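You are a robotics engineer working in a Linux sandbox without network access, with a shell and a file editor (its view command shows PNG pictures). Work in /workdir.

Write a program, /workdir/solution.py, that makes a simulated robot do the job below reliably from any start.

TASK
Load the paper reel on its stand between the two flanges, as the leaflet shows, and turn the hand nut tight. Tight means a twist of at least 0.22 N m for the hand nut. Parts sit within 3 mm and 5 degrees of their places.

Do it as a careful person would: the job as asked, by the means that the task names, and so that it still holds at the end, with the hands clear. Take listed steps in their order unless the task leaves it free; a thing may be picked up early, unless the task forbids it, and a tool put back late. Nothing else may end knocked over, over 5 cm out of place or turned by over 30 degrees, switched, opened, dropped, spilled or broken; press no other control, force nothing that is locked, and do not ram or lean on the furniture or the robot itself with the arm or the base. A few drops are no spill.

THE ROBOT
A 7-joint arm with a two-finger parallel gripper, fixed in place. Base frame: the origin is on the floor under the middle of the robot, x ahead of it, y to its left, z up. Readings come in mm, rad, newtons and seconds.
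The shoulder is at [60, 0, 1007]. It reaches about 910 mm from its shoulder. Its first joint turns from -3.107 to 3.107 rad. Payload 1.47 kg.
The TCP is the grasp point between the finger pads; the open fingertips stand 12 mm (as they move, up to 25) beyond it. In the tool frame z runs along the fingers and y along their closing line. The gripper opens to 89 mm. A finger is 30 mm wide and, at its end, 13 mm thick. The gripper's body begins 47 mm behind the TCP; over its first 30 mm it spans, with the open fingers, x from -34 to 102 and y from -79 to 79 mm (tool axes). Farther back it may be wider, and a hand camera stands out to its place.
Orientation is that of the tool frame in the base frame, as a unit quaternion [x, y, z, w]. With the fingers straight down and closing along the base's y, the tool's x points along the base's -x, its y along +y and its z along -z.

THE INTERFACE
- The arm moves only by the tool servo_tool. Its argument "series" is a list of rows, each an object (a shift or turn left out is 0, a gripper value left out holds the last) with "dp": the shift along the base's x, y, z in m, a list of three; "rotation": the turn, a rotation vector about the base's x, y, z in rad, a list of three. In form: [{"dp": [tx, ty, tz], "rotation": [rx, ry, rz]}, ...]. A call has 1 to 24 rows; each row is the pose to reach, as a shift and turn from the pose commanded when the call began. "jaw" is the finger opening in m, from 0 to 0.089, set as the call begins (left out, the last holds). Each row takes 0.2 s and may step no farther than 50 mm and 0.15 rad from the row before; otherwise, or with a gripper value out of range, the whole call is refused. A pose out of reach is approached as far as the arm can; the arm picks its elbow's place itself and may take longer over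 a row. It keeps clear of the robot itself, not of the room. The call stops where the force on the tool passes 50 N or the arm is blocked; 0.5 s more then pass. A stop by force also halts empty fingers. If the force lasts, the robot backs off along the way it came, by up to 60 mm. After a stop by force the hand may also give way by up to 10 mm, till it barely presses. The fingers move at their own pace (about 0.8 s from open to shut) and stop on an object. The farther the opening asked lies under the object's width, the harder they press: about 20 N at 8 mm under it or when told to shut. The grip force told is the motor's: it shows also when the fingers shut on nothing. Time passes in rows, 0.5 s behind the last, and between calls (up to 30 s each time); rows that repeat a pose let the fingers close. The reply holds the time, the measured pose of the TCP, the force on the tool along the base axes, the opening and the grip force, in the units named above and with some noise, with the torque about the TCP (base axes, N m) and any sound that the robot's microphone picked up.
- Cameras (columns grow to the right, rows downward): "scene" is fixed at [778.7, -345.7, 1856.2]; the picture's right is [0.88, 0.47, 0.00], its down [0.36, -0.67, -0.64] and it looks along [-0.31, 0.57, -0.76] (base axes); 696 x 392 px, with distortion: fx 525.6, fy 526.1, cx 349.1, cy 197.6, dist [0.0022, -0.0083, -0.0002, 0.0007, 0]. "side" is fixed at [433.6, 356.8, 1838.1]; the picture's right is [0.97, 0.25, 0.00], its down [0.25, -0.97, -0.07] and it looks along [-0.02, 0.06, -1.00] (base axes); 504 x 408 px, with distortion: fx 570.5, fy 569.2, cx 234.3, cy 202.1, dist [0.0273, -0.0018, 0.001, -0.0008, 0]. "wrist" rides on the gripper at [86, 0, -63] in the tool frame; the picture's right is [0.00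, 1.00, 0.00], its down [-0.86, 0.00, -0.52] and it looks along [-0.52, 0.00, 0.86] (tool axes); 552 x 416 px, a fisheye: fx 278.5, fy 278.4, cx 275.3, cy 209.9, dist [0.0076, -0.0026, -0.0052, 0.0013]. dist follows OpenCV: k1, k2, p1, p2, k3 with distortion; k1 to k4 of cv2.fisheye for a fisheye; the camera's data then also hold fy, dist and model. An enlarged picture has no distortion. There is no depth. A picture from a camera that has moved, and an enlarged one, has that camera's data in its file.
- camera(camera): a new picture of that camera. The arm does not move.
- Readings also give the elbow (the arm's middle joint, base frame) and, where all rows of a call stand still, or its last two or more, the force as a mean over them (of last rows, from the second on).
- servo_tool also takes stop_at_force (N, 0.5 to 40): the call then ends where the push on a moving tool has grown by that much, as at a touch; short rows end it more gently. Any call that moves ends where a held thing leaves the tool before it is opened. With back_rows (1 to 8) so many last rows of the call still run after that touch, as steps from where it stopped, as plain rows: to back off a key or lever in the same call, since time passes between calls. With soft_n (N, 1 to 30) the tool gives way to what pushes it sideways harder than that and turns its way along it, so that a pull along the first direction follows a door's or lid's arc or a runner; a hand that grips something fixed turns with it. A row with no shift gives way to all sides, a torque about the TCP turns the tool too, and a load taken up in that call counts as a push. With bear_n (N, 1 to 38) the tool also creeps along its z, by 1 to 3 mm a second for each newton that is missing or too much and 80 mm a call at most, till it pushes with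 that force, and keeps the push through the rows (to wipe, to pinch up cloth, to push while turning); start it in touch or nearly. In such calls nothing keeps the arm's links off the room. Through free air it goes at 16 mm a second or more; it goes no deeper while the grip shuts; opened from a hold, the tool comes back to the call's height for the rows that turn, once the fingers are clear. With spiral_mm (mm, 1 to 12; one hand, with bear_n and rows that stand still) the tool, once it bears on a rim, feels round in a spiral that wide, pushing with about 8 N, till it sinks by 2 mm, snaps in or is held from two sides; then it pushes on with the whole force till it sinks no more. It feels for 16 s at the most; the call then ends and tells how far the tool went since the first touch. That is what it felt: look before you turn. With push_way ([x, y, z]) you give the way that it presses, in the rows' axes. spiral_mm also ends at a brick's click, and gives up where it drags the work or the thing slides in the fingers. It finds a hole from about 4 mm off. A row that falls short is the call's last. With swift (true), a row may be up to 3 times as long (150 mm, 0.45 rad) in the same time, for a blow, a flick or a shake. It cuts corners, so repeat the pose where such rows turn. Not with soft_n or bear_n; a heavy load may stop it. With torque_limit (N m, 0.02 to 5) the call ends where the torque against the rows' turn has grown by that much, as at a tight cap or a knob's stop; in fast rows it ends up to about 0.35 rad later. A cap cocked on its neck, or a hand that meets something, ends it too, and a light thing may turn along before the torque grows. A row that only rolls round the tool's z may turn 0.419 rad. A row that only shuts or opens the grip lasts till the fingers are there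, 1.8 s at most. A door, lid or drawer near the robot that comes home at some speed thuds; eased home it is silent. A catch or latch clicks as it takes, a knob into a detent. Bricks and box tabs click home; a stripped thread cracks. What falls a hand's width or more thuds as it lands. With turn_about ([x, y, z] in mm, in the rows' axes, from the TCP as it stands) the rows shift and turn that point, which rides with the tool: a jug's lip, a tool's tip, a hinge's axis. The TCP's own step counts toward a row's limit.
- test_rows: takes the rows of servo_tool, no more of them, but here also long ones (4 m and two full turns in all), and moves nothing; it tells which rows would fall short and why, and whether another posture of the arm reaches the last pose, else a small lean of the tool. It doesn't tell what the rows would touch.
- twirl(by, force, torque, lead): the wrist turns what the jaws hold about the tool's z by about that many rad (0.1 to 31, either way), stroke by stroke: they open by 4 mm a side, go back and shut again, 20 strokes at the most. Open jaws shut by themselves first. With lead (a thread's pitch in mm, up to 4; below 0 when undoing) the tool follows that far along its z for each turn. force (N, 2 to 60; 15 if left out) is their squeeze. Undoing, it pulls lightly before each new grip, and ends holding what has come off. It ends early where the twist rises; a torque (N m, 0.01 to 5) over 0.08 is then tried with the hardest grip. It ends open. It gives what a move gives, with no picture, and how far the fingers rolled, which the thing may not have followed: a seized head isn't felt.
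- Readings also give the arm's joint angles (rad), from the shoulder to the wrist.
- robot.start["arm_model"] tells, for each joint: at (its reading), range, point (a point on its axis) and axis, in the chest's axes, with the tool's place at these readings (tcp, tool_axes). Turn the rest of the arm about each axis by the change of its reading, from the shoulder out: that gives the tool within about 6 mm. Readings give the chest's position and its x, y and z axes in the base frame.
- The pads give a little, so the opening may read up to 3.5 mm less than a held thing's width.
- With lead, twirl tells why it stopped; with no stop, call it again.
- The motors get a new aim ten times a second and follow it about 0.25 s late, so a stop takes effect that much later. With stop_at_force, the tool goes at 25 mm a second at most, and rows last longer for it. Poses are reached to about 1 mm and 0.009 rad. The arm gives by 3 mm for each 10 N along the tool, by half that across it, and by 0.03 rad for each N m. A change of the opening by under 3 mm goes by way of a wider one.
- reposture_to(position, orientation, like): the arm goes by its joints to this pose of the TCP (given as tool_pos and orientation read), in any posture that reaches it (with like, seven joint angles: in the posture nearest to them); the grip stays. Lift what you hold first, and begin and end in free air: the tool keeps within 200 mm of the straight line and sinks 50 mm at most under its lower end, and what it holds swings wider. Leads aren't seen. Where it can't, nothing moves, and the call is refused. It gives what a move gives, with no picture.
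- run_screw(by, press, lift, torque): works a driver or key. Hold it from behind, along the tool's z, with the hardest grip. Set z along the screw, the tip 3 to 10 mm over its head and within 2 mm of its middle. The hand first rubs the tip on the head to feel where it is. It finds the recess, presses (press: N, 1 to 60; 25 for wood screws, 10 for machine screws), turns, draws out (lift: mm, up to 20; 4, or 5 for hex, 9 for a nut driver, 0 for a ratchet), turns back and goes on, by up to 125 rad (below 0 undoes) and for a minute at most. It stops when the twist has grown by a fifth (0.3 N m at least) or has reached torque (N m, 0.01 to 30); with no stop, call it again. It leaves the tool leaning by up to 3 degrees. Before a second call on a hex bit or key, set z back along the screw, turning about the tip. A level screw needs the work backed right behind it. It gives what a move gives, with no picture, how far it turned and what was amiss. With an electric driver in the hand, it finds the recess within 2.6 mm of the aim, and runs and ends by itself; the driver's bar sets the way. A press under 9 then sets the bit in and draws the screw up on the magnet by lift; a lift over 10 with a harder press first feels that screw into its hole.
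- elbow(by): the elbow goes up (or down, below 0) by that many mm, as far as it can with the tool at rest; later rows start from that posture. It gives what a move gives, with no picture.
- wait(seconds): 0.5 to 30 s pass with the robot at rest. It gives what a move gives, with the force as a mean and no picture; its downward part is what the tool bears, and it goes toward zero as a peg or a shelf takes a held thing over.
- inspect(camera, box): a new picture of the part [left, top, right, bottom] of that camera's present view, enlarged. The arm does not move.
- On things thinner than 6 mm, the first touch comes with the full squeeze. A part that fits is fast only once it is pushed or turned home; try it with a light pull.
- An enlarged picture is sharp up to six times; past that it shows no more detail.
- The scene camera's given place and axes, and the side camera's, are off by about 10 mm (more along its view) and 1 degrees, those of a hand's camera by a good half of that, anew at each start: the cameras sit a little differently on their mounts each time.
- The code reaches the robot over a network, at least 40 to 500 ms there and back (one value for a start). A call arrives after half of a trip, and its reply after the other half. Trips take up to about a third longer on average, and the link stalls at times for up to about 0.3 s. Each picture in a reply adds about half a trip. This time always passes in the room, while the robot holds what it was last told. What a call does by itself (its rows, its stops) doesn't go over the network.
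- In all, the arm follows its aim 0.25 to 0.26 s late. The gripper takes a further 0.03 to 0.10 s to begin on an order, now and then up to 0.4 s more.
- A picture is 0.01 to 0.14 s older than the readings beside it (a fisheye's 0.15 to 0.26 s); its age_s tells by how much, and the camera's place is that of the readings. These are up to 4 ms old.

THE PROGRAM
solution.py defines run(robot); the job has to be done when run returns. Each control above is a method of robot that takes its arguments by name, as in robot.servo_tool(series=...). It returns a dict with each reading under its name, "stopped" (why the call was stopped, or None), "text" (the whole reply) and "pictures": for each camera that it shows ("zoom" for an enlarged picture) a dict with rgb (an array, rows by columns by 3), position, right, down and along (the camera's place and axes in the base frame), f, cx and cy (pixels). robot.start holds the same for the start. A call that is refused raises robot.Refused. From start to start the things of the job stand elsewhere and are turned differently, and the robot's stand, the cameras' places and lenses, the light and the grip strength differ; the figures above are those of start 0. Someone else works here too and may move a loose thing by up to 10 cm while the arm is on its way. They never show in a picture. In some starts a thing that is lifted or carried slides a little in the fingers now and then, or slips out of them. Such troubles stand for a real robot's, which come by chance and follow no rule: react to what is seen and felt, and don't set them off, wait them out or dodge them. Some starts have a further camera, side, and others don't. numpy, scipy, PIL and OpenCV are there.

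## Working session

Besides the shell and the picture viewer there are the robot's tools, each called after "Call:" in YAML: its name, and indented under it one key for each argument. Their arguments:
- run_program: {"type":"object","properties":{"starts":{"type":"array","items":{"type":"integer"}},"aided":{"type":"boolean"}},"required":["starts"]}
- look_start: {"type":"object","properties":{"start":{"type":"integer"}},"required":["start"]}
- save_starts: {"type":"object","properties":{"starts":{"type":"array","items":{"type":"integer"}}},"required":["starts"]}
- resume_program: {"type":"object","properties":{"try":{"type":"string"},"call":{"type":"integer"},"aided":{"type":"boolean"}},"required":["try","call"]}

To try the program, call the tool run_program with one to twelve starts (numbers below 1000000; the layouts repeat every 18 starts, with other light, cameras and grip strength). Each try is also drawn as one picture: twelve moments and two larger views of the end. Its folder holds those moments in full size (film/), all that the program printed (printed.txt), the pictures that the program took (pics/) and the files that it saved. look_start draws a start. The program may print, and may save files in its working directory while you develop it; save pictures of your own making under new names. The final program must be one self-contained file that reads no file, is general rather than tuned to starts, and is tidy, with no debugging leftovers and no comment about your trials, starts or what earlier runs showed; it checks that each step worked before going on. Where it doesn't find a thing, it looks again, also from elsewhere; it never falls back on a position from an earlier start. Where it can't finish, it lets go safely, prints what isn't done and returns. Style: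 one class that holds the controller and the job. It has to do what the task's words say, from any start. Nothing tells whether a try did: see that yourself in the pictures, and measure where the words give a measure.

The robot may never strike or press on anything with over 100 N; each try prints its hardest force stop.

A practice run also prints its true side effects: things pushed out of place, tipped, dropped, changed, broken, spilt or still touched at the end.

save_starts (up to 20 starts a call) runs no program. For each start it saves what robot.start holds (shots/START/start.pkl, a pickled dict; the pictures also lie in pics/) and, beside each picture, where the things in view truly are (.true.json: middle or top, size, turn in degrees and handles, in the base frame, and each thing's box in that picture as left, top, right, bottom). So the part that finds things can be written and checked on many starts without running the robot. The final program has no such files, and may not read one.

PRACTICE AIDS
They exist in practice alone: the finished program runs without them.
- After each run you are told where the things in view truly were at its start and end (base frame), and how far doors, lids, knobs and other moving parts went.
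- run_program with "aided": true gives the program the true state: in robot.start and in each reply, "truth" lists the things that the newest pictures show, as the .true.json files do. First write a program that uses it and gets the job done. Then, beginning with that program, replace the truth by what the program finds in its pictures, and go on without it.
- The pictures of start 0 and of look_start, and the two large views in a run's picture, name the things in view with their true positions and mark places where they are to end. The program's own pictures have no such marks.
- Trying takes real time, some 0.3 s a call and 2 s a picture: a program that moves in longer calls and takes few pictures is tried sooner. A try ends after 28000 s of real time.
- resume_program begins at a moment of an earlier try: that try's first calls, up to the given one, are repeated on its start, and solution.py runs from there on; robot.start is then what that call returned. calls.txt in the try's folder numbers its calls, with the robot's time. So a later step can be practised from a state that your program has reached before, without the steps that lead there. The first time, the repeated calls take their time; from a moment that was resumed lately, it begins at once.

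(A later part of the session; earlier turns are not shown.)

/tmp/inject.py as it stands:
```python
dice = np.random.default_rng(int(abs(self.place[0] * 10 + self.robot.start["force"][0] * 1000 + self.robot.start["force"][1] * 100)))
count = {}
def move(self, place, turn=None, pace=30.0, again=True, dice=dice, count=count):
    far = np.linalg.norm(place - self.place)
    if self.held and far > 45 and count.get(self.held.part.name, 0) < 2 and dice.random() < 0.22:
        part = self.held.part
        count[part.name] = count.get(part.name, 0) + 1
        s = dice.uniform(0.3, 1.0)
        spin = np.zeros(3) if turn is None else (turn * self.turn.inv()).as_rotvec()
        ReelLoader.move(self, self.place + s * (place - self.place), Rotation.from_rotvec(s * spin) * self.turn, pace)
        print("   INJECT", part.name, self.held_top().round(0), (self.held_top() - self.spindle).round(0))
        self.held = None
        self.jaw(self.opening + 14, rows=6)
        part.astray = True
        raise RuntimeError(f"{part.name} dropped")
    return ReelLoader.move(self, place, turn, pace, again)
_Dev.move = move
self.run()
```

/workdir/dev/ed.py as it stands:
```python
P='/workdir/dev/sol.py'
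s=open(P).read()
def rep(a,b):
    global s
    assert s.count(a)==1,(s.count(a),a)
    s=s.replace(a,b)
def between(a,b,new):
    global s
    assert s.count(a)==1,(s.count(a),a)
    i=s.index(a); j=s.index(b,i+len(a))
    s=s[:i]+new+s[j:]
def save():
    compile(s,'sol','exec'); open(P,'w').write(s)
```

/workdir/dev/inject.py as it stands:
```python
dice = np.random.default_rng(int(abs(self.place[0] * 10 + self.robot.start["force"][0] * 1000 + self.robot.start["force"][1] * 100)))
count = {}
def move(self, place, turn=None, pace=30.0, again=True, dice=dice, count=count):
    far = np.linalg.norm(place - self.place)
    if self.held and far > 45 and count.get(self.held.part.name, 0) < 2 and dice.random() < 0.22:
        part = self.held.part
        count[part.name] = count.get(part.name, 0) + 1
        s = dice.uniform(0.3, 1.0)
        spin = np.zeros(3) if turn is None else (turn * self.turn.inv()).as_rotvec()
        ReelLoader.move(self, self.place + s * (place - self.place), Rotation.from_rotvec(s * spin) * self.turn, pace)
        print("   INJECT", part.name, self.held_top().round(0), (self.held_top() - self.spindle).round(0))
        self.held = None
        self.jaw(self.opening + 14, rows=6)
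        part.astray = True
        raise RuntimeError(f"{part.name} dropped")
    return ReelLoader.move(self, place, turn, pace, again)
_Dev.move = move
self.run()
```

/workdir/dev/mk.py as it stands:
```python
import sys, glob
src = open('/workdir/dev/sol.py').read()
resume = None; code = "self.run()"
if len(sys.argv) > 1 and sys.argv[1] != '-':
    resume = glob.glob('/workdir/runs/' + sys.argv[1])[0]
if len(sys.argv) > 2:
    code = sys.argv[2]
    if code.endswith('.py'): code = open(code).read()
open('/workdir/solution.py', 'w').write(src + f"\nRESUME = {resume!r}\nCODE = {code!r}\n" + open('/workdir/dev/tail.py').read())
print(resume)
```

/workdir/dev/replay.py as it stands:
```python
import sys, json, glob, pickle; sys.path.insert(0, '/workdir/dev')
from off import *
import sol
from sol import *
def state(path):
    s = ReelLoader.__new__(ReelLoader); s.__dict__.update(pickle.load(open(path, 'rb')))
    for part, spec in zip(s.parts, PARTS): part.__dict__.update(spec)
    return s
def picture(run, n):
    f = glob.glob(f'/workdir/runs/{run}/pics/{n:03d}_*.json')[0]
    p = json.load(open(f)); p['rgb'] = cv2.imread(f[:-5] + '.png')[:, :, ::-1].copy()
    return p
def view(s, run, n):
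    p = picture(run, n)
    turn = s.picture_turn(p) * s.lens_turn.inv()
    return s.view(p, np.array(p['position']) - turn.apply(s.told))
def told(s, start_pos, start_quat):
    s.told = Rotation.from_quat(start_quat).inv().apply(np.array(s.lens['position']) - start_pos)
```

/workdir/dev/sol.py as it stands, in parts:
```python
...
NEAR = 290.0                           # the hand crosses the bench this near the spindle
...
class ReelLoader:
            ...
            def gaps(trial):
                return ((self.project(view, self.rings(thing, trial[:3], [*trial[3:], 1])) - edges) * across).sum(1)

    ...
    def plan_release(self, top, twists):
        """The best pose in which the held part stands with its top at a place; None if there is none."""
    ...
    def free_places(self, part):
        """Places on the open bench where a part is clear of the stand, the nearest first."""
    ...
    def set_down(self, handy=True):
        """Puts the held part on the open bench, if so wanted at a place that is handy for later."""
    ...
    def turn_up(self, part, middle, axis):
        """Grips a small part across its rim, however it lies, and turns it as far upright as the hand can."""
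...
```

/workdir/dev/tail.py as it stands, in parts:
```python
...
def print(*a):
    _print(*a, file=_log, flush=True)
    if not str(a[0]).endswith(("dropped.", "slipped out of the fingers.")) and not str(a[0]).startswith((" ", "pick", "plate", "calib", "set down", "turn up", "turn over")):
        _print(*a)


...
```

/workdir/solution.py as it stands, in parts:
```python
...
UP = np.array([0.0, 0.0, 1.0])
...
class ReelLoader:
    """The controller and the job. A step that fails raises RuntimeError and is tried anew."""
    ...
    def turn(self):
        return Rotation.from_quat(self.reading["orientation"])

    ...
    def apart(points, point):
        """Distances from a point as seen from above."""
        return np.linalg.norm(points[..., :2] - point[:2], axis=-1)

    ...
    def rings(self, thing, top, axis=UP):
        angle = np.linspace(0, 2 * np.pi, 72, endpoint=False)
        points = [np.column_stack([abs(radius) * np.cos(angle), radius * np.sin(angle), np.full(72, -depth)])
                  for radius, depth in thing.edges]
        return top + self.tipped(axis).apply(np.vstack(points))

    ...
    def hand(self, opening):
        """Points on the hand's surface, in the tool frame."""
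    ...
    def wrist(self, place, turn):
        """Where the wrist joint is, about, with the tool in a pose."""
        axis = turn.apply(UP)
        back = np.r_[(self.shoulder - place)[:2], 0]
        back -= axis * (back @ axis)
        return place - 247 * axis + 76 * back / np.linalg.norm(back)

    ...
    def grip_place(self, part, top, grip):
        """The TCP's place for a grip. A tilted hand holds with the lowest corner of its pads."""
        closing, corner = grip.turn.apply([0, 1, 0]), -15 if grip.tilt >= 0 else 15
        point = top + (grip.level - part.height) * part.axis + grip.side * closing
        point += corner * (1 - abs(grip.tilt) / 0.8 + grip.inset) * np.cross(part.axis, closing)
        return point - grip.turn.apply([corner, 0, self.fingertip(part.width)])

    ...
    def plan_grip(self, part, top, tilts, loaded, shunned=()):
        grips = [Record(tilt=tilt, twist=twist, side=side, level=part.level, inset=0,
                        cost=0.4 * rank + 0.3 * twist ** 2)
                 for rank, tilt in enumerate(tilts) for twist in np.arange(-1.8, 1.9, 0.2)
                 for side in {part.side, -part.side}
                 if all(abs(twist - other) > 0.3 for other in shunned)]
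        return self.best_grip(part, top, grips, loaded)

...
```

View /workdir/runs/045_start427/map.png

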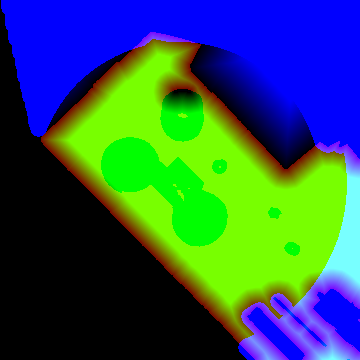

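```bash
cd /workdir && python3 - <<'E'
import sys; sys.path.insert(0,'/workdir/dev')
import ed
ed.rep('''            if other is not part and not other.loaded:
                under = np.maximum(''','''            if other is not part and not other.loaded and other.radius > 50:
                under = np.maximum(''')
ed.rep('''max(0, out - NEAR - 120) / 50)''','''(max(0, out - NEAR - 90) / 15) ** 2)''')
ed.rep('''    def plan_release(self, top, twists):
        """The best pose in which the held part stands with its top at a place; None if there is none."""
''','''    def plan_release(self, top, twists, limit=np.inf):
        """The best pose in which the held part stands with its top at a place; None if it costs too much."""
''')
ed.rep('''        return (place, turn) if np.isfinite(cost) else None
''','''        return (place, turn) if cost < limit else None
''')
ed.rep('''        for top in self.free_places(part):
            pose = self.plan_release(top, np.arange(-1.5, 1.6, 0.5))
''','''        for limit, top in product((2.5, np.inf), self.free_places(part)):
            pose = self.plan_release(top, np.arange(-1.5, 1.6, 0.5), limit)
''')
ed.save()
E
python3 dev/mk.py - 'self.attempt(self.explore)
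self.snap("explored")'
```

```text
None
```

Call:
run_program:
  starts: [414,415,416,417,418,419,420,421,422]
  aided: false

```text
start 414: the program ran to its end; ended at 65 s after 43 calls; force stops 0; side effects: none; picture: runs/046_start414/film.png
truly, at the start (base frame, mm): bronze bush middle [243.0, 387.0, 747.0], turned -139.0 degrees; hardboard flange middle [194.0, 532.0, 761.0], turned -41.0 degrees; paper reel middle [387.0, 609.0, 770.0], turned 121.0 degrees; hardboard flange middle [533.0, 251.0, 761.0], turned -55.0 degrees; brake collar middle [543.0, 526.0, 748.0], turned 60.0 degrees; hand nut middle [643.0, 397.0, 752.0], turned 133.0 degrees
truly, at the end (base frame, mm): bronze bush middle [243.0, 387.0, 747.0], turned -139.0 degrees; hardboard flange middle [194.0, 532.0, 761.0], turned -41.0 degrees; paper reel middle [387.0, 609.0, 770.0], turned 121.0 degrees; hardboard flange middle [533.0, 251.0, 761.0], turned -55.0 degrees; brake collar middle [543.0, 526.0, 748.0], turned 60.0 degrees; hand nut middle [643.0, 397.0, 752.0], turned 133.0 degrees

start 415: the program ran to its end; ended at 44 s after 43 calls; force stops 0; side effects: none; picture: runs/046_start415/film.png
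truly, at the start (base frame, mm): bronze bush middle [644.0, 368.0, 747.0], turned 53.0 degrees; hardboard flange middle [225.0, 514.0, 761.0], turned -42.0 degrees; paper reel middle [436.0, 579.0, 770.0], turned 47.0 degrees; hardboard flange middle [563.0, 236.0, 761.0], turned -60.0 degrees; brake collar middle [533.0, 475.0, 748.0], turned 36.0 degrees; hand nut middle [721.0, 394.0, 752.0], turned -55.0 degrees
truly, at the end (base frame, mm): bronze bush middle [644.0, 368.0, 747.0], turned 53.0 degrees; hardboard flange middle [225.0, 514.0, 761.0], turned -42.0 degrees; paper reel middle [436.0, 579.0, 770.0], turned 47.0 degrees; hardboard flange middle [563.0, 236.0, 761.0], turned -60.0 degrees; brake collar middle [533.0, 475.0, 748.0], turned 36.0 degrees; hand nut middle [721.0, 394.0, 752.0], turned -55.0 degrees

start 416: the program ran to its end; ended at 53 s after 47 calls; force stops 0; side effects: none; picture: runs/046_start416/film.png
truly, at the start (base frame, mm): bronze bush middle [398.0, 439.0, 747.0], turned 24.0 degrees; hardboard flange middle [122.0, 491.0, 761.0], turned -84.0 degrees; paper reel middle [289.0, 644.0, 770.0], turned -45.0 degrees; hardboard flange middle [358.0, 268.0, 761.0], turned -33.0 degrees; brake collar middle [359.0, 520.0, 748.0], turned 16.0 degrees; hand nut middle [533.0, 419.0, 752.0], turned 33.0 degrees
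truly, at the end (base frame, mm): bronze bush middle [398.0, 439.0, 747.0], turned 24.0 degrees; hardboard flange middle [122.0, 491.0, 761.0], turned -84.0 degrees; paper reel middle [289.0, 644.0, 770.0], turned -45.0 degrees; hardboard flange middle [358.0, 268.0, 761.0], turned -33.0 degrees; brake collar middle [359.0, 520.0, 748.0], turned 16.0 degrees; hand nut middle [533.0, 419.0, 752.0], turned 33.0 degrees

start 417: the program ran to its end; ended at 57 s after 44 calls; force stops 0; side effects: none; picture: runs/046_start417/film.png
truly, at the start (base frame, mm): bronze bush middle [724.0, 281.0, 747.0], turned -81.0 degrees; hardboard flange middle [192.0, 439.0, 761.0], turned -44.0 degrees; paper reel middle [330.0, 643.0, 770.0], turned -26.0 degrees; hardboard flange middle [489.0, 193.0, 761.0], turned -80.0 degrees; brake collar middle [497.0, 489.0, 748.0], turned 48.0 degrees; hand nut middle [657.0, 392.0, 752.0], turned -35.0 degrees
truly, at the end (base frame, mm): bronze bush middle [724.0, 281.0, 747.0], turned -81.0 degrees; hardboard flange middle [192.0, 439.0, 761.0], turned -44.0 degrees; paper reel middle [330.0, 643.0, 770.0], turned -26.0 degrees; hardboard flange middle [489.0, 193.0, 761.0], turned -80.0 degrees; brake collar middle [497.0, 489.0, 748.0], turned 48.0 degrees; hand nut middle [657.0, 392.0, 752.0], turned -35.0 degrees

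start 418: the program ran to its end; ended at 48 s after 46 calls; force stops 0; side effects: none; picture: runs/046_start418/film.png
truly, at the start (base frame, mm): bronze bush middle [390.0, 554.0, 747.0], turned -41.0 degrees; hardboard flange middle [111.0, 578.0, 761.0], turned 39.0 degrees; paper reel middle [275.0, 687.0, 770.0], turned -55.0 degrees; hardboard flange middle [360.0, 316.0, 761.0], turned -20.0 degrees; brake collar middle [458.0, 512.0, 748.0], turned 179.0 degrees; hand nut middle [561.0, 348.0, 752.0], turned 119.0 degrees
truly, at the end (base frame, mm): bronze bush middle [390.0, 554.0, 747.0], turned -41.0 degrees; hardboard flange middle [111.0, 578.0, 761.0], turned 39.0 degrees; paper reel middle [275.0, 687.0, 770.0], turned -55.0 degrees; hardboard flange middle [360.0, 316.0, 761.0], turned -20.0 degrees; brake collar middle [458.0, 512.0, 748.0], turned 179.0 degrees; hand nut middle [561.0, 348.0, 752.0], turned 119.0 degrees

start 419: the program ran to its end; ended at 64 s after 43 calls; force stops 0; side effects: none; picture: runs/046_start419/film.png
truly, at the start (base frame, mm): bronze bush middle [385.0, 582.0, 747.0], turned -113.0 degrees; hardboard flange middle [125.0, 580.0, 761.0], turned -43.0 degrees; paper reel middle [302.0, 710.0, 770.0], turned -65.0 degrees; hardboard flange middle [401.0, 325.0, 761.0], turned -50.0 degrees; brake collar middle [481.0, 456.0, 748.0], turned -84.0 degrees; hand nut middle [611.0, 448.0, 752.0], turned -44.0 degrees
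truly, at the end (base frame, mm): bronze bush middle [385.0, 582.0, 747.0], turned -113.0 degrees; hardboard flange middle [125.0, 580.0, 761.0], turned -43.0 degrees; paper reel middle [302.0, 710.0, 770.0], turned -65.0 degrees; hardboard flange middle [401.0, 325.0, 761.0], turned -50.0 degrees; brake collar middle [481.0, 456.0, 748.0], turned -84.0 degrees; hand nut middle [611.0, 448.0, 752.0], turned -44.0 degrees

start 420: the program ran to its end; ended at 48 s after 43 calls; force stops 0; side effects: none; picture: runs/046_start420/film.png
truly, at the start (base frame, mm): bronze bush middle [608.0, 434.0, 747.0], turned -47.0 degrees; hardboard flange middle [57.0, 595.0, 761.0], turned -46.0 degrees; paper reel middle [227.0, 736.0, 770.0], turned -72.0 degrees; hardboard flange middle [365.0, 394.0, 761.0], turned -60.0 degrees; brake collar middle [324.0, 647.0, 748.0], turned 73.0 degrees; hand nut middle [473.0, 492.0, 752.0], turned 157.0 degrees; new element middle [573.0, 43.0, 756.0], turned -45.0 degrees
truly, at the end (base frame, mm): bronze bush middle [608.0, 434.0, 747.0], turned -47.0 degrees; hardboard flange middle [57.0, 595.0, 761.0], turned -46.0 degrees; paper reel middle [227.0, 736.0, 770.0], turned -72.0 degrees; hardboard flange middle [365.0, 394.0, 761.0], turned -60.0 degrees; brake collar middle [324.0, 647.0, 748.0], turned 73.0 degrees; hand nut middle [473.0, 492.0, 752.0], turned 157.0 degrees

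start 421: the program ran to its end; ended at 61 s after 44 calls; force stops 0; side effects: none; picture: runs/046_start421/film.png
truly, at the start (base frame, mm): bronze bush middle [208.0, 412.0, 747.0], turned -56.0 degrees; hardboard flange middle [95.0, 566.0, 761.0], turned -48.0 degrees; paper reel middle [339.0, 611.0, 770.0], turned 145.0 degrees; hardboard flange middle [452.0, 340.0, 761.0], turned -81.0 degrees; brake collar middle [477.0, 557.0, 748.0], turned -176.0 degrees; hand nut middle [642.0, 406.0, 752.0], turned 130.0 degrees; new element middle [608.0, 7.0, 756.0], turned -45.0 degrees
truly, at the end (base frame, mm): bronze bush middle [208.0, 412.0, 747.0], turned -56.0 degrees; hardboard flange middle [95.0, 566.0, 761.0], turned -48.0 degrees; paper reel middle [339.0, 611.0, 770.0], turned 145.0 degrees; hardboard flange middle [452.0, 340.0, 761.0], turned -81.0 degrees; brake collar middle [477.0, 557.0, 748.0], turned -176.0 degrees; hand nut middle [642.0, 406.0, 752.0], turned 130.0 degrees

start 422: the program ran to its end; ended at 55 s after 47 calls; force stops 0; side effects: none; picture: runs/046_start422/film.png
truly, at the start (base frame, mm): bronze bush middle [683.0, 255.0, 747.0], turned -96.0 degrees; hardboard flange middle [194.0, 509.0, 761.0], turned 72.0 degrees; paper reel middle [330.0, 664.0, 770.0], turned -39.0 degrees; hardboard flange middle [360.0, 304.0, 761.0], turned -36.0 degrees; brake collar middle [478.0, 385.0, 748.0], turned 66.0 degrees; hand nut middle [530.0, 522.0, 752.0], turned 112.0 degrees
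truly, at the end (base frame, mm): bronze bush middle [683.0, 255.0, 747.0], turned -96.0 degrees; hardboard flange middle [194.0, 509.0, 761.0], turned 72.0 degrees; paper reel middle [330.0, 664.0, 770.0], turned -39.0 degrees; hardboard flange middle [360.0, 304.0, 761.0], turned -36.0 degrees; brake collar middle [478.0, 385.0, 748.0], turned 66.0 degrees; hand nut middle [530.0, 522.0, 752.0], turned 112.0 degrees
```

Call:
run_program:
  starts: [423,424,425,426,427,428,429,430,431]
  aided: false

```text
start 423: the program ran to its end; ended at 59 s after 44 calls; force stops 0; side effects: none; picture: runs/047_start423/film.png
truly, at the start (base frame, mm): bronze bush middle [412.0, 510.0, 747.0], turned 128.0 degrees; hardboard flange middle [138.0, 529.0, 761.0], turned -37.0 degrees; paper reel middle [298.0, 647.0, 770.0], turned 165.0 degrees; hardboard flange middle [467.0, 218.0, 761.0], turned -75.0 degrees; brake collar middle [555.0, 373.0, 748.0], turned 54.0 degrees; hand nut middle [592.0, 455.0, 752.0], turned -24.0 degrees
truly, at the end (base frame, mm): bronze bush middle [412.0, 510.0, 747.0], turned 128.0 degrees; hardboard flange middle [138.0, 529.0, 761.0], turned -37.0 degrees; paper reel middle [298.0, 647.0, 770.0], turned 165.0 degrees; hardboard flange middle [467.0, 218.0, 761.0], turned -75.0 degrees; brake collar middle [555.0, 373.0, 748.0], turned 54.0 degrees; hand nut middle [592.0, 455.0, 752.0], turned -24.0 degrees

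start 424: the program ran to its end; ended at 51 s after 43 calls; force stops 0; side effects: none; picture: runs/047_start424/film.png
truly, at the start (base frame, mm): bronze bush middle [454.0, 520.0, 747.0], turned 69.0 degrees; hardboard flange middle [91.0, 611.0, 761.0], turned 104.0 degrees; paper reel middle [241.0, 757.0, 770.0], turned -43.0 degrees; hardboard flange middle [350.0, 354.0, 761.0], turned -74.0 degrees; brake collar middle [387.0, 569.0, 748.0], turned -154.0 degrees; hand nut middle [583.0, 315.0, 752.0], turned 159.0 degrees
truly, at the end (base frame, mm): bronze bush middle [454.0, 520.0, 747.0], turned 69.0 degrees; hardboard flange middle [91.0, 611.0, 761.0], turned 104.0 degrees; paper reel middle [241.0, 757.0, 770.0], turned -43.0 degrees; hardboard flange middle [350.0, 354.0, 761.0], turned -74.0 degrees; brake collar middle [387.0, 569.0, 748.0], turned -154.0 degrees; hand nut middle [583.0, 315.0, 752.0], turned 159.0 degrees

start 425: the program ran to its end; ended at 101 s after 89 calls; force stops 0; side effects: none; picture: runs/047_start425/film.png
truly, at the start (base frame, mm): bronze bush middle [358.0, 456.0, 747.0], turned -105.0 degrees; hardboard flange middle [74.0, 554.0, 761.0], turned 147.0 degrees; paper reel middle [258.0, 628.0, 770.0], turned 49.0 degrees; hardboard flange middle [422.0, 237.0, 761.0], turned -59.0 degrees; brake collar middle [485.0, 379.0, 748.0], turned 124.0 degrees; hand nut middle [587.0, 382.0, 752.0], turned -96.0 degrees
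truly, at the end (base frame, mm): bronze bush middle [358.0, 456.0, 747.0], turned -105.0 degrees; hardboard flange middle [74.0, 554.0, 761.0], turned 147.0 degrees; paper reel middle [258.0, 628.0, 770.0], turned 49.0 degrees; hardboard flange middle [422.0, 237.0, 761.0], turned -59.0 degrees; brake collar middle [485.0, 379.0, 748.0], turned 124.0 degrees; hand nut middle [587.0, 382.0, 752.0], turned -96.0 degrees
Mishap: the spindle's tip was not found.

start 426: the program ran to its end; ended at 46 s after 43 calls; force stops 0; side effects: none; picture: runs/047_start426/film.png
truly, at the start (base frame, mm): bronze bush middle [701.0, -77.0, 747.0], turned 175.0 degrees; hardboard flange middle [467.0, 188.0, 761.0], turned 9.0 degrees; paper reel middle [653.0, 173.0, 770.0], turned 99.0 degrees; hardboard flange middle [501.0, -176.0, 761.0], turned -112.0 degrees; brake collar middle [630.0, -17.0, 748.0], turned 62.0 degrees; hand nut middle [719.0, -304.0, 752.0], turned -58.0 degrees
truly, at the end (base frame, mm): bronze bush middle [701.0, -77.0, 747.0], turned 175.0 degrees; hardboard flange middle [467.0, 188.0, 761.0], turned 9.0 degrees; paper reel middle [653.0, 173.0, 770.0], turned 99.0 degrees; hardboard flange middle [501.0, -176.0, 761.0], turned -112.0 degrees; brake collar middle [630.0, -17.0, 748.0], turned 62.0 degrees; hand nut middle [719.0, -304.0, 752.0], turned -58.0 degrees

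start 427: the program ran to its end; ended at 54 s after 47 calls; force stops 0; side effects: none; picture: runs/047_start427/film.png
truly, at the start (base frame, mm): bronze bush middle [655.0, 337.0, 747.0], turned -137.0 degrees; hardboard flange middle [178.0, 582.0, 761.0], turned 138.0 degrees; paper reel middle [326.0, 718.0, 770.0], turned 21.0 degrees; hardboard flange middle [377.0, 428.0, 761.0], turned -28.0 degrees; brake collar middle [438.0, 579.0, 748.0], turned 155.0 degrees; hand nut middle [598.0, 443.0, 752.0], turned 113.0 degrees
truly, at the end (base frame, mm): bronze bush middle [655.0, 337.0, 747.0], turned -137.0 degrees; hardboard flange middle [178.0, 582.0, 761.0], turned 138.0 degrees; paper reel middle [326.0, 718.0, 770.0], turned 21.0 degrees; hardboard flange middle [377.0, 428.0, 761.0], turned -28.0 degrees; brake collar middle [438.0, 579.0, 748.0], turned 155.0 degrees; hand nut middle [598.0, 443.0, 752.0], turned 113.0 degrees

start 428: the program ran to its end; ended at 60 s after 48 calls; force stops 0; side effects: none; picture: runs/047_start428/film.png
truly, at the start (base frame, mm): bronze bush middle [314.0, 304.0, 747.0], turned 29.0 degrees; hardboard flange middle [268.0, 469.0, 761.0], turned 138.0 degrees; paper reel middle [382.0, 600.0, 770.0], turned 39.0 degrees; hardboard flange middle [481.0, 242.0, 761.0], turned -56.0 degrees; brake collar middle [605.0, 358.0, 748.0], turned 104.0 degrees; hand nut middle [623.0, 458.0, 752.0], turned 138.0 degrees
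truly, at the end (base frame, mm): bronze bush middle [314.0, 304.0, 747.0], turned 29.0 degrees; hardboard flange middle [268.0, 469.0, 761.0], turned 138.0 degrees; paper reel middle [382.0, 600.0, 770.0], turned 39.0 degrees; hardboard flange middle [481.0, 242.0, 761.0], turned -56.0 degrees; brake collar middle [605.0, 358.0, 748.0], turned 104.0 degrees; hand nut middle [623.0, 458.0, 752.0], turned 138.0 degrees

start 429: the program ran to its end; ended at 60 s after 51 calls; force stops 0; side effects: none; picture: runs/047_start429/film.png
truly, at the start (base frame, mm): bronze bush middle [635.0, 424.0, 747.0], turned 36.0 degrees; hardboard flange middle [168.0, 430.0, 761.0], turned 48.0 degrees; paper reel middle [242.0, 660.0, 770.0], turned 106.0 degrees; hardboard flange middle [391.0, 308.0, 761.0], turned -44.0 degrees; brake collar middle [594.0, 287.0, 748.0], turned -1.0 degrees; hand nut middle [519.0, 361.0, 752.0], turned 115.0 degrees; new element middle [573.0, -28.0, 756.0], turned -45.0 degrees
truly, at the end (base frame, mm): bronze bush middle [635.0, 424.0, 747.0], turned 36.0 degrees; hardboard flange middle [168.0, 430.0, 761.0], turned 48.0 degrees; paper reel middle [242.0, 660.0, 770.0], turned 106.0 degrees; hardboard flange middle [391.0, 308.0, 761.0], turned -44.0 degrees; brake collar middle [594.0, 287.0, 748.0], turned -1.0 degrees; hand nut middle [519.0, 361.0, 752.0], turned 115.0 degrees

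start 430: the program ran to its end; ended at 55 s after 47 calls; force stops 0; side effects: none; picture: runs/047_start430/film.png
truly, at the start (base frame, mm): bronze bush middle [627.0, 197.0, 747.0], turned -136.0 degrees; hardboard flange middle [256.0, 435.0, 761.0], turned -8.0 degrees; paper reel middle [475.0, 553.0, 770.0], turned -4.0 degrees; hardboard flange middle [471.0, 262.0, 761.0], turned -43.0 degrees; brake collar middle [587.0, 442.0, 748.0], turned 121.0 degrees; hand nut middle [579.0, 340.0, 752.0], turned 175.0 degrees
truly, at the end (base frame, mm): bronze bush middle [627.0, 197.0, 747.0], turned -136.0 degrees; hardboard flange middle [256.0, 435.0, 761.0], turned -8.0 degrees; paper reel middle [475.0, 553.0, 770.0], turned -4.0 degrees; hardboard flange middle [471.0, 262.0, 761.0], turned -43.0 degrees; brake collar middle [587.0, 442.0, 748.0], turned 121.0 degrees; hand nut middle [579.0, 340.0, 752.0], turned 175.0 degrees

start 431: the program ran to its end; ended at 51 s after 45 calls; force stops 0; side effects: none; picture: runs/047_start431/film.png
truly, at the start (base frame, mm): bronze bush middle [295.0, 329.0, 747.0], turned 84.0 degrees; hardboard flange middle [160.0, 506.0, 761.0], turned 125.0 degrees; paper reel middle [249.0, 682.0, 770.0], turned 56.0 degrees; hardboard flange middle [480.0, 287.0, 761.0], turned -30.0 degrees; brake collar middle [345.0, 573.0, 748.0], turned 151.0 degrees; hand nut middle [570.0, 425.0, 752.0], turned -33.0 degrees
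truly, at the end (base frame, mm): bronze bush middle [295.0, 329.0, 747.0], turned 84.0 degrees; hardboard flange middle [160.0, 506.0, 761.0], turned 125.0 degrees; paper reel middle [249.0, 682.0, 770.0], turned 56.0 degrees; hardboard flange middle [480.0, 287.0, 761.0], turned -30.0 degrees; brake collar middle [345.0, 573.0, 748.0], turned 151.0 degrees; hand nut middle [570.0, 425.0, 752.0], turned -33.0 degrees
```

```bash
cd /workdir && cp dev/final_041.py solution.py; cat > dev/plans.py <<'E'
import sys; sys.path.insert(0,'/workdir/dev')
from replay import *
import sol_v4
def knob(s):
    ang = 0 if abs(s.spindle[1])<200 and s.spindle[0]>450 else np.pi/4
    return s.spindle+Rotation.from_rotvec(ang*UP).apply([90,-425,150])
def gap(s,place,turn,width):
    w=s.wrist(place,turn)
    joint = w + 70 * s.rings(Record(edges=((1, 0.3), (0.6, 0.85), (0.2, 1))), np.zeros(3))[::3]
    pts=np.vstack([place+turn.apply(s.hand(width+14)),joint])
    return min(np.linalg.norm(pts+h*UP-knob(s),axis=1).min() for h in (0,35,70))
def old(s):
    o=sol_v4.ReelLoader.__new__(sol_v4.ReelLoader); o.__dict__.update(s.__dict__); return o
STATES=sorted(glob.glob('/workdir/runs/04[67]_*/state_*explored*'))
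if __name__=='__main__':
  for f in STATES:
    s=state(f); o=old(s); line=f.split('/')[-2]+f' {s.spindle[:2].round()} '
    for p in s.parts:
        a,b=[x.plan_grip(p,p.top,p.tilts,p.order) for x in (o,s)]
        d=[None if g is None else (g.tilt,round(float(g.twist),1),int(gap(s,s.grip_place(p,p.top,g),g.turn,p.width))) for g in (a,b)]
        if d[0]!=d[1] or d[0] is None or d[0][2]<90: line+=f'| {p.name} {int(s.apart(p.top,s.spindle))} {d[0]} -> {d[1]} '
    print(line)
E
python3 dev/plans.py
```

```text
046_start414 [420. 421.] | brake collar 161 None -> None 
046_start415 [421. 421.] | upper flange 233 (0.5, 0.6, 186) -> (0.5, -0.6, 183) | brake collar 124 None -> None 
046_start416 [280. 420.] | brake collar 127 None -> None 
046_start417 [385. 385.] 
046_start418 [279. 491.] | upper flange 193 (0.5, 0.8, 221) -> (0.5, -0.8, 238) | hand nut 315 (0.35, -0.0, 74) -> (0.35, -0.0, 74) 
046_start419 [349. 491.] | bush 98 None -> None 
046_start420 [279. 492.] | brake collar 162 None -> None 
046_start421 [315. 456.] 
046_start422 [350. 421.] | bush 372 (0.73, -0.6, 78) -> (0.73, -0.6, 78) 
047_start423 [349. 420.] 
047_start424 [279. 492.] | hand nut 351 (0.35, -0.0, 47) -> (0.35, -0.4, 69) 
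047_start425 [280. 420.] | bush 85 None -> None 
047_start426 [545.  -0.] | brake collar 86 None -> None | hand nut 348 (0.35, -0.0, 87) -> (0.35, -0.0, 87) 
047_start427 [314. 527.] | bush 390 (0.73, -0.6, 60) -> (0.73, -0.6, 60) 
047_start428 [420. 420.] 
047_start429 [278. 421.] | brake collar 343 (0.0, 0.6, 35) -> (0.2, -0.6, 61) 
047_start430 [420. 421.] 
047_start431 [315. 456.] | upper flange 236 (0.5, 0.6, 157) -> (0.5, -0.6, 163) | brake collar 120 None -> None 
```

```bash
cd /workdir && sed -n 1,22p runs/047_start425/log.txt | cut -c1-170; ls runs/047_start425/pics/*.png | sed 's/.*\///' | tr '\n' ' '; cat > dev/falls.py <<'E'
import sys; sys.path.insert(0,'/workdir/dev')
from plans import *
from multiprocessing import Pool
class Stop(Exception): pass
def trial(k):
    dice=np.random.default_rng(k); f=STATES[k%18]; out=[]
    s0=state(f); ang = 0 if abs(s0.spindle[1])<200 else np.pi/4
    xy=s0.spindle+Rotation.from_rotvec(ang*UP).apply([dice.uniform(-150,170),-dice.uniform(200,430),0])
    a=dice.uniform(0,6.28); axis=-UP if dice.random()<0.4 else np.array([np.cos(a),np.sin(a),0])
    middle=np.r_[xy[:2],s0.bench+(8 if axis[2] else 21)]
    for mod in (sol_v4,sol):
        mod.print=lambda *a: None
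        s=mod.ReelLoader.__new__(mod.ReelLoader); s.__dict__.update(state(f).__dict__)
        for p in s.parts[:5]: p.loaded=True
        nut=s.nut; nut.top=middle+8*axis; nut.astray=True; gaps=[]
        def travel(place,turn):
            s.reading=dict(tool_pos=place-70*UP,orientation=turn.as_quat(),gripper_width=44,force=[0,0,0]); gaps.append(int(gap(s,place-70*UP,turn,44)))
        s.travel=travel; s.jaw=s.move=s.draw_clear=s.let_go=lambda *a,**k: None; s.feel=lambda *a,**k: False
        try:
            s.turn_up(nut,middle,axis); up=s.turn.apply(s.held.axis); s.set_down(); gaps.append(round(float(np.arccos(np.clip(up@axis,-1,1))),1))
        except RuntimeError as e: gaps.append(str(e)[:22])
        out.append(gaps)
    return k,int(s.apart(middle,s.spindle)),axis[2],out
cv2.setNumThreads(1)
with Pool(2) as P: R=P.map(trial,range(72))
for i in (0,1):
    G=[r[3][i] for r in R]
    print('old new'.split()[i],'near knob',sum(any(isinstance(x,int) and x<35 for x in g) for g in G),'no plan',sum(isinstance(g[-1],str) for g in G))
for r in R:
    if any(isinstance(x,str) or (isinstance(x,int) and x<35) for g in r[3] for x in g): print(r)
E
time python3 dev/falls.py
```

```text
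   measure  [ 0.03  1.19 -3.34] [-0.  0.] 0.71
   measure  [-7.55 -0.71 17.26] [-0.  0.] 0.64
   reposture [1.251, -0.942, -1.161, 2.627, -0.122, 0.735, -1.204] [0.202, -0.361, -0.195, 2.559, 0.864, 1.045, -1.955] None
calib 6 [  5.52 -39.86 -91.57] [ 0.69 -0.97 -0.15] [ 74.4 553.9 760.3] [421.6 236.9 765.6] 0.37 1.11
   reposture [0.367, -0.578, 0.719, 2.599, 0.74, 0.546, -0.532] [1.068, -0.45, 0.017, 2.646, 0.01, 0.41, -0.002] None
   measure  [ 2.34 -3.04 -0.  ] [-0.  0.] 1.0
   measure  [-0.18 -0.15 -0.  ] [-0.  0.] 0.67
   measure  [-0.22 -0.04 -0.  ] [-0.  0.] 0.74
   measure  [-0.11 -0.15 -0.  ] [-0.  0.] 0.71
Mishap: the spindle's tip was not found.
       [260.8 384.9 948.1] [0.6, 0.5, -0.6] 88.8 None
  [42] recover_ t=53.3 q=[1.066, -0.384, 0.028, 2.709, 0.012, 0.274, -0.01]
   measure  [-1.7  -1.82 -2.87] [0. 0.] 1.0
   measure  [-2.3  -6.44  2.28] [0. 0.] 0.81
   reposture [1.237, -0.841, -1.157, 2.644, 0.019, 0.677, -1.339] [0.075, -0.321, -0.063, 2.571, 0.939, 1.038, -2.028] None
   reposture [-0.653, -0.26, 1.131, 2.15, 0.155, 1.007, 0.717] [0.213, -0.108, 0.33, 2.15, -0.087, 1.004, 0.902] None
calib 6 [  6.7  -40.02 -91.8 ] [ 0.58 -1.08 -0.17] [ 74.4 553.7 759.7] [421.7 237.1 766.1] 0.13 0.26
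   measure  [ 2.84 -0.76 -0.  ] [-0.  0.] 1.0
   measure bush [ 2.94 -1.04 -0.  ] [0. 0.] 0.88
   measure lower flange [ 0.72 -1.84  0.  ] [ 0. -0.] 0.96
   measure  [ 0.29 -0.29  0.76] [ 0. -0.] 1.0
   measure reel [-1.27  3.11 -0.  ] [0. 0.] 1.0
000_scene.png 000_side.png 000_wrist.png 005_scene.png 007_wrist.png 010_wrist.png 011_zoom.png 012_zoom.png 014_wrist.png 015_zoom.png 019_wrist.png 020_zoom.png 024_wrist.png 025_zoom.png 029_wrist.png 030_zoom.png 033_wrist.png 034_zoom.png 036_wrist.png 037_zoom.png 041_wrist.png 043_zoom.png 045_zoom.png 048_zoom.png 050_zoom.png 054_scene.png 056_wrist.png 058_wrist.png 059_zoom.png 060_zoom.png 063_wrist.png 064_zoom.png 068_wrist.png 069_zoom.png 073_wrist.png 074_zoom.png 078_wrist.png 079_zoom.png 083_wrist.png 084_zoom.png 086_wrist.png 087_zoom.png 090_wrist.png 092_zoom.png 094_wrist.png 095_zoom.png 096_zoom.png 097_zoom.png 098_zoom.png 099_zoom.png 100_zoom.png 101_zoom.png 102_zoom.png 103_zoom.png old near knob 13 no plan 2
new near knob 0 no plan 2
(1, 418, np.float64(0.0), [[9, 275, 0.6], [65, 137, 0.9]])
(8, 429, np.float64(0.0), [['the hand cannot get at'], ['the hand cannot get at']])
(12, 423, np.float64(-1.0), [['the hand cannot get at'], ['the hand cannot get at']])
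(29, 343, np.float64(-1.0), [[34, 249, 1.7], [71, 249, 1.7]])
(37, 360, np.float64(0.0), [[6, 272, 0.7], [64, 272, 1.3]])
(41, 407, np.float64(0.0), [[7, 223, 1.0], [66, 222, 1.6]])
(42, 316, np.float64(0.0), [[28, 208, 0.6], [72, 207, 0.7]])
(54, 328, np.float64(0.0), [[13, 273, 0.3], [128, 271, 0.7]])
(55, 416, np.float64(-1.0), [[10, 287, 2.6], [58, 63, 1.7]])
(61, 378, np.float64(0.0), [[26, 98, 1.6], [45, 98, 1.6]])
(63, 429, np.float64(0.0), [[8, 198, 0.3], [54, 90, 0.5]])
(65, 346, np.float64(-1.0), [[32, 249, 1.7], [66, 249, 1.7]])
(66, 387, np.float64(0.0), [[6, 235, 1.0], [104, 102, 0.9]])
(68, 395, np.float64(0.0), [[5, 125, 1.3], [107, 124, 1.5]])
(69, 323, np.float64(0.0), [[4, 185, 0.6], [47, 184, 0.7]])
real	0m17.003s
user	0m29.748s
sys	0m0.746s
```

```bash
cd /workdir && sed -e 's/count.get(self.held.part.name, 0) < 2 and dice.random() < 0.22/count.get(self.held.part.name, 0) < 1 and dice.random() < 0.2/' dev/inject.py > dev/inject1.py && python3 dev/mk.py - dev/inject1.py
```

```text
None
```

Call:
run_program:
  starts: [415,418,420,422,424,426,427,429,431,434]
  aided: false

```text
start 415: the program ran to its end; ended at 731 s after 425 calls; force stops 0; side effects: reel bush was dropped, not set down; reel paper was dropped, not set down; picture: runs/048_start415/film.png
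truly, at the start (base frame, mm): bronze bush middle [644.0, 368.0, 747.0], turned 53.0 degrees; hardboard flange middle [225.0, 514.0, 761.0], turned -42.0 degrees; paper reel middle [436.0, 579.0, 770.0], turned 47.0 degrees; hardboard flange middle [563.0, 236.0, 761.0], turned -60.0 degrees; brake collar middle [533.0, 475.0, 748.0], turned 36.0 degrees; hand nut middle [721.0, 394.0, 752.0], turned -55.0 degrees
truly, at the end (base frame, mm): bronze bush middle [420.0, 421.0, 759.0], turned -53.0 degrees; hardboard flange middle [421.0, 421.0, 787.0], turned -62.0 degrees; paper reel middle [422.0, 421.0, 816.0], turned 38.0 degrees; hardboard flange middle [421.0, 421.0, 845.0], turned -35.0 degrees; brake collar middle [421.0, 421.0, 874.0], turned 40.0 degrees; hand nut middle [421.0, 421.0, 894.0], turned -59.0 degrees
The hand nut holds a twist of 0.42 N m.
The reel is loaded and the hand nut is tight.

start 418: the program ran to its end; ended at 689 s after 376 calls; force stops 0; side effects: none; picture: runs/048_start418/film.png
truly, at the start (base frame, mm): bronze bush middle [390.0, 554.0, 747.0], turned -41.0 degrees; hardboard flange middle [111.0, 578.0, 761.0], turned 39.0 degrees; paper reel middle [275.0, 687.0, 770.0], turned -55.0 degrees; hardboard flange middle [360.0, 316.0, 761.0], turned -20.0 degrees; brake collar middle [458.0, 512.0, 748.0], turned 179.0 degrees; hand nut middle [561.0, 348.0, 752.0], turned 119.0 degrees
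truly, at the end (base frame, mm): bronze bush middle [279.0, 491.0, 759.0], turned -48.0 degrees; hardboard flange middle [280.0, 492.0, 787.0], turned 7.0 degrees; paper reel middle [279.0, 491.0, 816.0], turned -74.0 degrees; hardboard flange middle [280.0, 492.0, 845.0], turned 11.0 degrees; brake collar middle [280.0, 492.0, 874.0], turned -167.0 degrees; hand nut middle [279.0, 491.0, 894.0], turned 124.0 degrees; leaflet middle [498.0, 780.0, 873.0], turned -41.0 degrees
Mishap: the bush is no longer where it was seen.
The hand nut holds a twist of 0.41 N m.
The reel is loaded and the hand nut is tight.

start 420: the program ran to its end; ended at 925 s after 524 calls; force stops 0; side effects: reel flange b was dropped, not set down; reel paper was dropped, not set down; reel bush was dropped, not set down; picture: runs/048_start420/film.png
truly, at the start (base frame, mm): bronze bush middle [608.0, 434.0, 747.0], turned -47.0 degrees; hardboard flange middle [57.0, 595.0, 761.0], turned -46.0 degrees; paper reel middle [227.0, 736.0, 770.0], turned -72.0 degrees; hardboard flange middle [365.0, 394.0, 761.0], turned -60.0 degrees; brake collar middle [324.0, 647.0, 748.0], turned 73.0 degrees; hand nut middle [473.0, 492.0, 752.0], turned 157.0 degrees; new element middle [573.0, 43.0, 756.0], turned -45.0 degrees
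truly, at the end (base frame, mm): bronze bush middle [279.0, 492.0, 759.0], turned 146.0 degrees; hardboard flange middle [279.0, 491.0, 787.0], turned -80.0 degrees; paper reel middle [279.0, 493.0, 816.0], turned -82.0 degrees; hardboard flange middle [279.0, 492.0, 845.0], turned -35.0 degrees; brake collar middle [279.0, 492.0, 874.0], turned 133.0 degrees; hand nut middle [279.0, 492.0, 894.0], turned 151.0 degrees; leaflet middle [593.0, 650.0, 873.0], turned -45.0 degrees
Mishap: the bush is no longer where it was seen.
The hand nut holds a twist of 0.47 N m.
The reel is loaded and the hand nut is tight.

start 422: the program ran to its end; ended at 1038 s after 543 calls; force stops 0; side effects: reel flange a was dropped, not set down; reel bush was dropped, not set down; picture: runs/048_start422/film.png
truly, at the start (base frame, mm): bronze bush middle [683.0, 255.0, 747.0], turned -96.0 degrees; hardboard flange middle [194.0, 509.0, 761.0], turned 72.0 degrees; paper reel middle [330.0, 664.0, 770.0], turned -39.0 degrees; hardboard flange middle [360.0, 304.0, 761.0], turned -36.0 degrees; brake collar middle [478.0, 385.0, 748.0], turned 66.0 degrees; hand nut middle [530.0, 522.0, 752.0], turned 112.0 degrees
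truly, at the end (base frame, mm): bronze bush middle [349.0, 421.0, 759.0], turned 51.0 degrees; hardboard flange middle [350.0, 421.0, 787.0], turned -38.0 degrees; paper reel middle [351.0, 420.0, 816.0], turned -55.0 degrees; hardboard flange middle [350.0, 421.0, 845.0], turned -87.0 degrees; brake collar middle [350.0, 421.0, 874.0], turned 25.0 degrees; hand nut middle [350.0, 421.0, 894.0], turned 90.0 degrees; leaflet middle [645.0, 639.0, 873.0], turned -48.0 degrees
Mishap: the bush is no longer where it was seen.
The hand nut holds a twist of 0.45 N m.
The reel is loaded and the hand nut is tight.

start 424: the program ran to its end; ended at 723 s after 383 calls; force stops 0; side effects: none; picture: runs/048_start424/film.png
truly, at the start (base frame, mm): bronze bush middle [454.0, 520.0, 747.0], turned 69.0 degrees; hardboard flange middle [91.0, 611.0, 761.0], turned 104.0 degrees; paper reel middle [241.0, 757.0, 770.0], turned -43.0 degrees; hardboard flange middle [350.0, 354.0, 761.0], turned -74.0 degrees; brake collar middle [387.0, 569.0, 748.0], turned -154.0 degrees; hand nut middle [583.0, 315.0, 752.0], turned 159.0 degrees
truly, at the end (base frame, mm): bronze bush middle [279.0, 491.0, 759.0], turned 82.0 degrees; hardboard flange middle [279.0, 492.0, 787.0], turned 73.0 degrees; paper reel middle [279.0, 492.0, 816.0], turned -79.0 degrees; hardboard flange middle [279.0, 492.0, 845.0], turned -58.0 degrees; brake collar middle [279.0, 492.0, 874.0], turned -140.0 degrees; hand nut middle [279.0, 492.0, 894.0], turned 168.0 degrees; leaflet middle [514.0, 770.0, 873.0], turned -49.0 degrees
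The hand nut holds a twist of 0.46 N m.
The reel is loaded and the hand nut is tight.

start 426: the program ran to its end; ended at 802 s after 446 calls; force stops 0; side effects: none; picture: runs/048_start426/film.png
truly, at the start (base frame, mm): bronze bush middle [701.0, -77.0, 747.0], turned 175.0 degrees; hardboard flange middle [467.0, 188.0, 761.0], turned 9.0 degrees; paper reel middle [653.0, 173.0, 770.0], turned 99.0 degrees; hardboard flange middle [501.0, -176.0, 761.0], turned -112.0 degrees; brake collar middle [630.0, -17.0, 748.0], turned 62.0 degrees; hand nut middle [719.0, -304.0, 752.0], turned -58.0 degrees
truly, at the end (base frame, mm): bronze bush middle [545.0, 0.0, 759.0], turned 171.0 degrees; hardboard flange middle [545.0, 0.0, 787.0], turned -21.0 degrees; paper reel middle [545.0, -1.0, 816.0], turned 83.0 degrees; hardboard flange middle [545.0, -1.0, 845.0], turned -79.0 degrees; brake collar middle [545.0, 0.0, 874.0], turned 76.0 degrees; hand nut middle [545.0, 0.0, 894.0], turned 40.0 degrees
The hand nut holds a twist of 0.45 N m.
The reel is loaded and the hand nut is tight.

start 427: the program ran to its end; ended at 728 s after 371 calls; force stops 0; side effects: none; picture: runs/048_start427/film.png
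truly, at the start (base frame, mm): bronze bush middle [655.0, 337.0, 747.0], turned -137.0 degrees; hardboard flange middle [178.0, 582.0, 761.0], turned 138.0 degrees; paper reel middle [326.0, 718.0, 770.0], turned 21.0 degrees; hardboard flange middle [377.0, 428.0, 761.0], turned -28.0 degrees; brake collar middle [438.0, 579.0, 748.0], turned 155.0 degrees; hand nut middle [598.0, 443.0, 752.0], turned 113.0 degrees
truly, at the end (base frame, mm): bronze bush middle [314.0, 527.0, 759.0], turned -163.0 degrees; hardboard flange middle [315.0, 527.0, 787.0], turned 126.0 degrees; paper reel middle [315.0, 528.0, 816.0], turned 32.0 degrees; hardboard flange middle [315.0, 527.0, 845.0], turned -46.0 degrees; brake collar middle [315.0, 526.0, 874.0], turned 116.0 degrees; hand nut middle [314.0, 527.0, 894.0], turned 110.0 degrees; leaflet middle [560.0, 788.0, 873.0], turned -46.0 degrees
The hand nut holds a twist of 0.46 N m.
The reel is loaded and the hand nut is tight.

start 429: the program ran to its end; ended at 847 s after 481 calls; force stops 0; side effects: none; picture: runs/048_start429/film.png
truly, at the start (base frame, mm): bronze bush middle [635.0, 424.0, 747.0], turned 36.0 degrees; hardboard flange middle [168.0, 430.0, 761.0], turned 48.0 degrees; paper reel middle [242.0, 660.0, 770.0], turned 106.0 degrees; hardboard flange middle [391.0, 308.0, 761.0], turned -44.0 degrees; brake collar middle [594.0, 287.0, 748.0], turned -1.0 degrees; hand nut middle [519.0, 361.0, 752.0], turned 115.0 degrees; new element middle [573.0, -28.0, 756.0], turned -45.0 degrees
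truly, at the end (base frame, mm): bronze bush middle [280.0, 421.0, 759.0], turned 22.0 degrees; hardboard flange middle [279.0, 421.0, 787.0], turned 54.0 degrees; paper reel middle [278.0, 421.0, 816.0], turned 94.0 degrees; hardboard flange middle [279.0, 421.0, 845.0], turned -36.0 degrees; brake collar middle [280.0, 421.0, 874.0], turned 17.0 degrees; hand nut middle [279.0, 421.0, 894.0], turned 103.0 degrees
Mishap: the reel does not sit in the fingers as it should.
The hand nut holds a twist of 0.54 N m.
The reel is loaded and the hand nut is tight.

start 431: the program ran to its end; ended at 1257 s after 794 calls; force stops 0; side effects: reel flange a was dropped, not set down; reel bush was dropped, not set down; picture: runs/048_start431/film.png
truly, at the start (base frame, mm): bronze bush middle [295.0, 329.0, 747.0], turned 84.0 degrees; hardboard flange middle [160.0, 506.0, 761.0], turned 125.0 degrees; paper reel middle [249.0, 682.0, 770.0], turned 56.0 degrees; hardboard flange middle [480.0, 287.0, 761.0], turned -30.0 degrees; brake collar middle [345.0, 573.0, 748.0], turned 151.0 degrees; hand nut middle [570.0, 425.0, 752.0], turned -33.0 degrees
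truly, at the end (base frame, mm): bronze bush middle [314.0, 456.0, 759.0], turned 73.0 degrees; hardboard flange middle [315.0, 456.0, 787.0], turned 104.0 degrees; paper reel middle [315.0, 455.0, 816.0], turned 11.0 degrees; hardboard flange middle [315.0, 456.0, 845.0], turned -9.0 degrees; brake collar middle [314.0, 456.0, 874.0], turned 144.0 degrees; hand nut middle [315.0, 456.0, 894.0], turned -68.0 degrees; leaflet middle [638.0, 643.0, 873.0], turned -45.0 degrees
Mishap: the reel does not sit in the fingers as it should.
Mishap: the reel is no longer where it was seen.
Mishap: the reel does not sit in the fingers as it should.
The hand nut holds a twist of 0.38 N m.
The reel is loaded and the hand nut is tight.

start 434: the program ran to its end; ended at 1127 s after 660 calls; force stops 0; side effects: none; picture: runs/048_start434/film.png
truly, at the start (base frame, mm): bronze bush middle [398.0, 439.0, 747.0], turned 24.0 degrees; hardboard flange middle [122.0, 491.0, 761.0], turned -84.0 degrees; paper reel middle [289.0, 644.0, 770.0], turned -45.0 degrees; hardboard flange middle [358.0, 268.0, 761.0], turned -33.0 degrees; brake collar middle [359.0, 520.0, 748.0], turned 16.0 degrees; hand nut middle [533.0, 419.0, 752.0], turned 33.0 degrees
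truly, at the end (base frame, mm): bronze bush middle [279.0, 421.0, 759.0], turned 90.0 degrees; hardboard flange middle [279.0, 421.0, 787.0], turned -109.0 degrees; paper reel middle [279.0, 422.0, 816.0], turned -55.0 degrees; hardboard flange middle [279.0, 421.0, 845.0], turned 39.0 degrees; brake collar middle [279.0, 421.0, 874.0], turned 35.0 degrees; hand nut middle [279.0, 421.0, 894.0], turned 127.0 degrees; leaflet middle [572.0, 626.0, 873.0], turned -45.0 degrees
The hand nut holds a twist of 0.39 N m.
The reel is loaded and the hand nut is tight.
```

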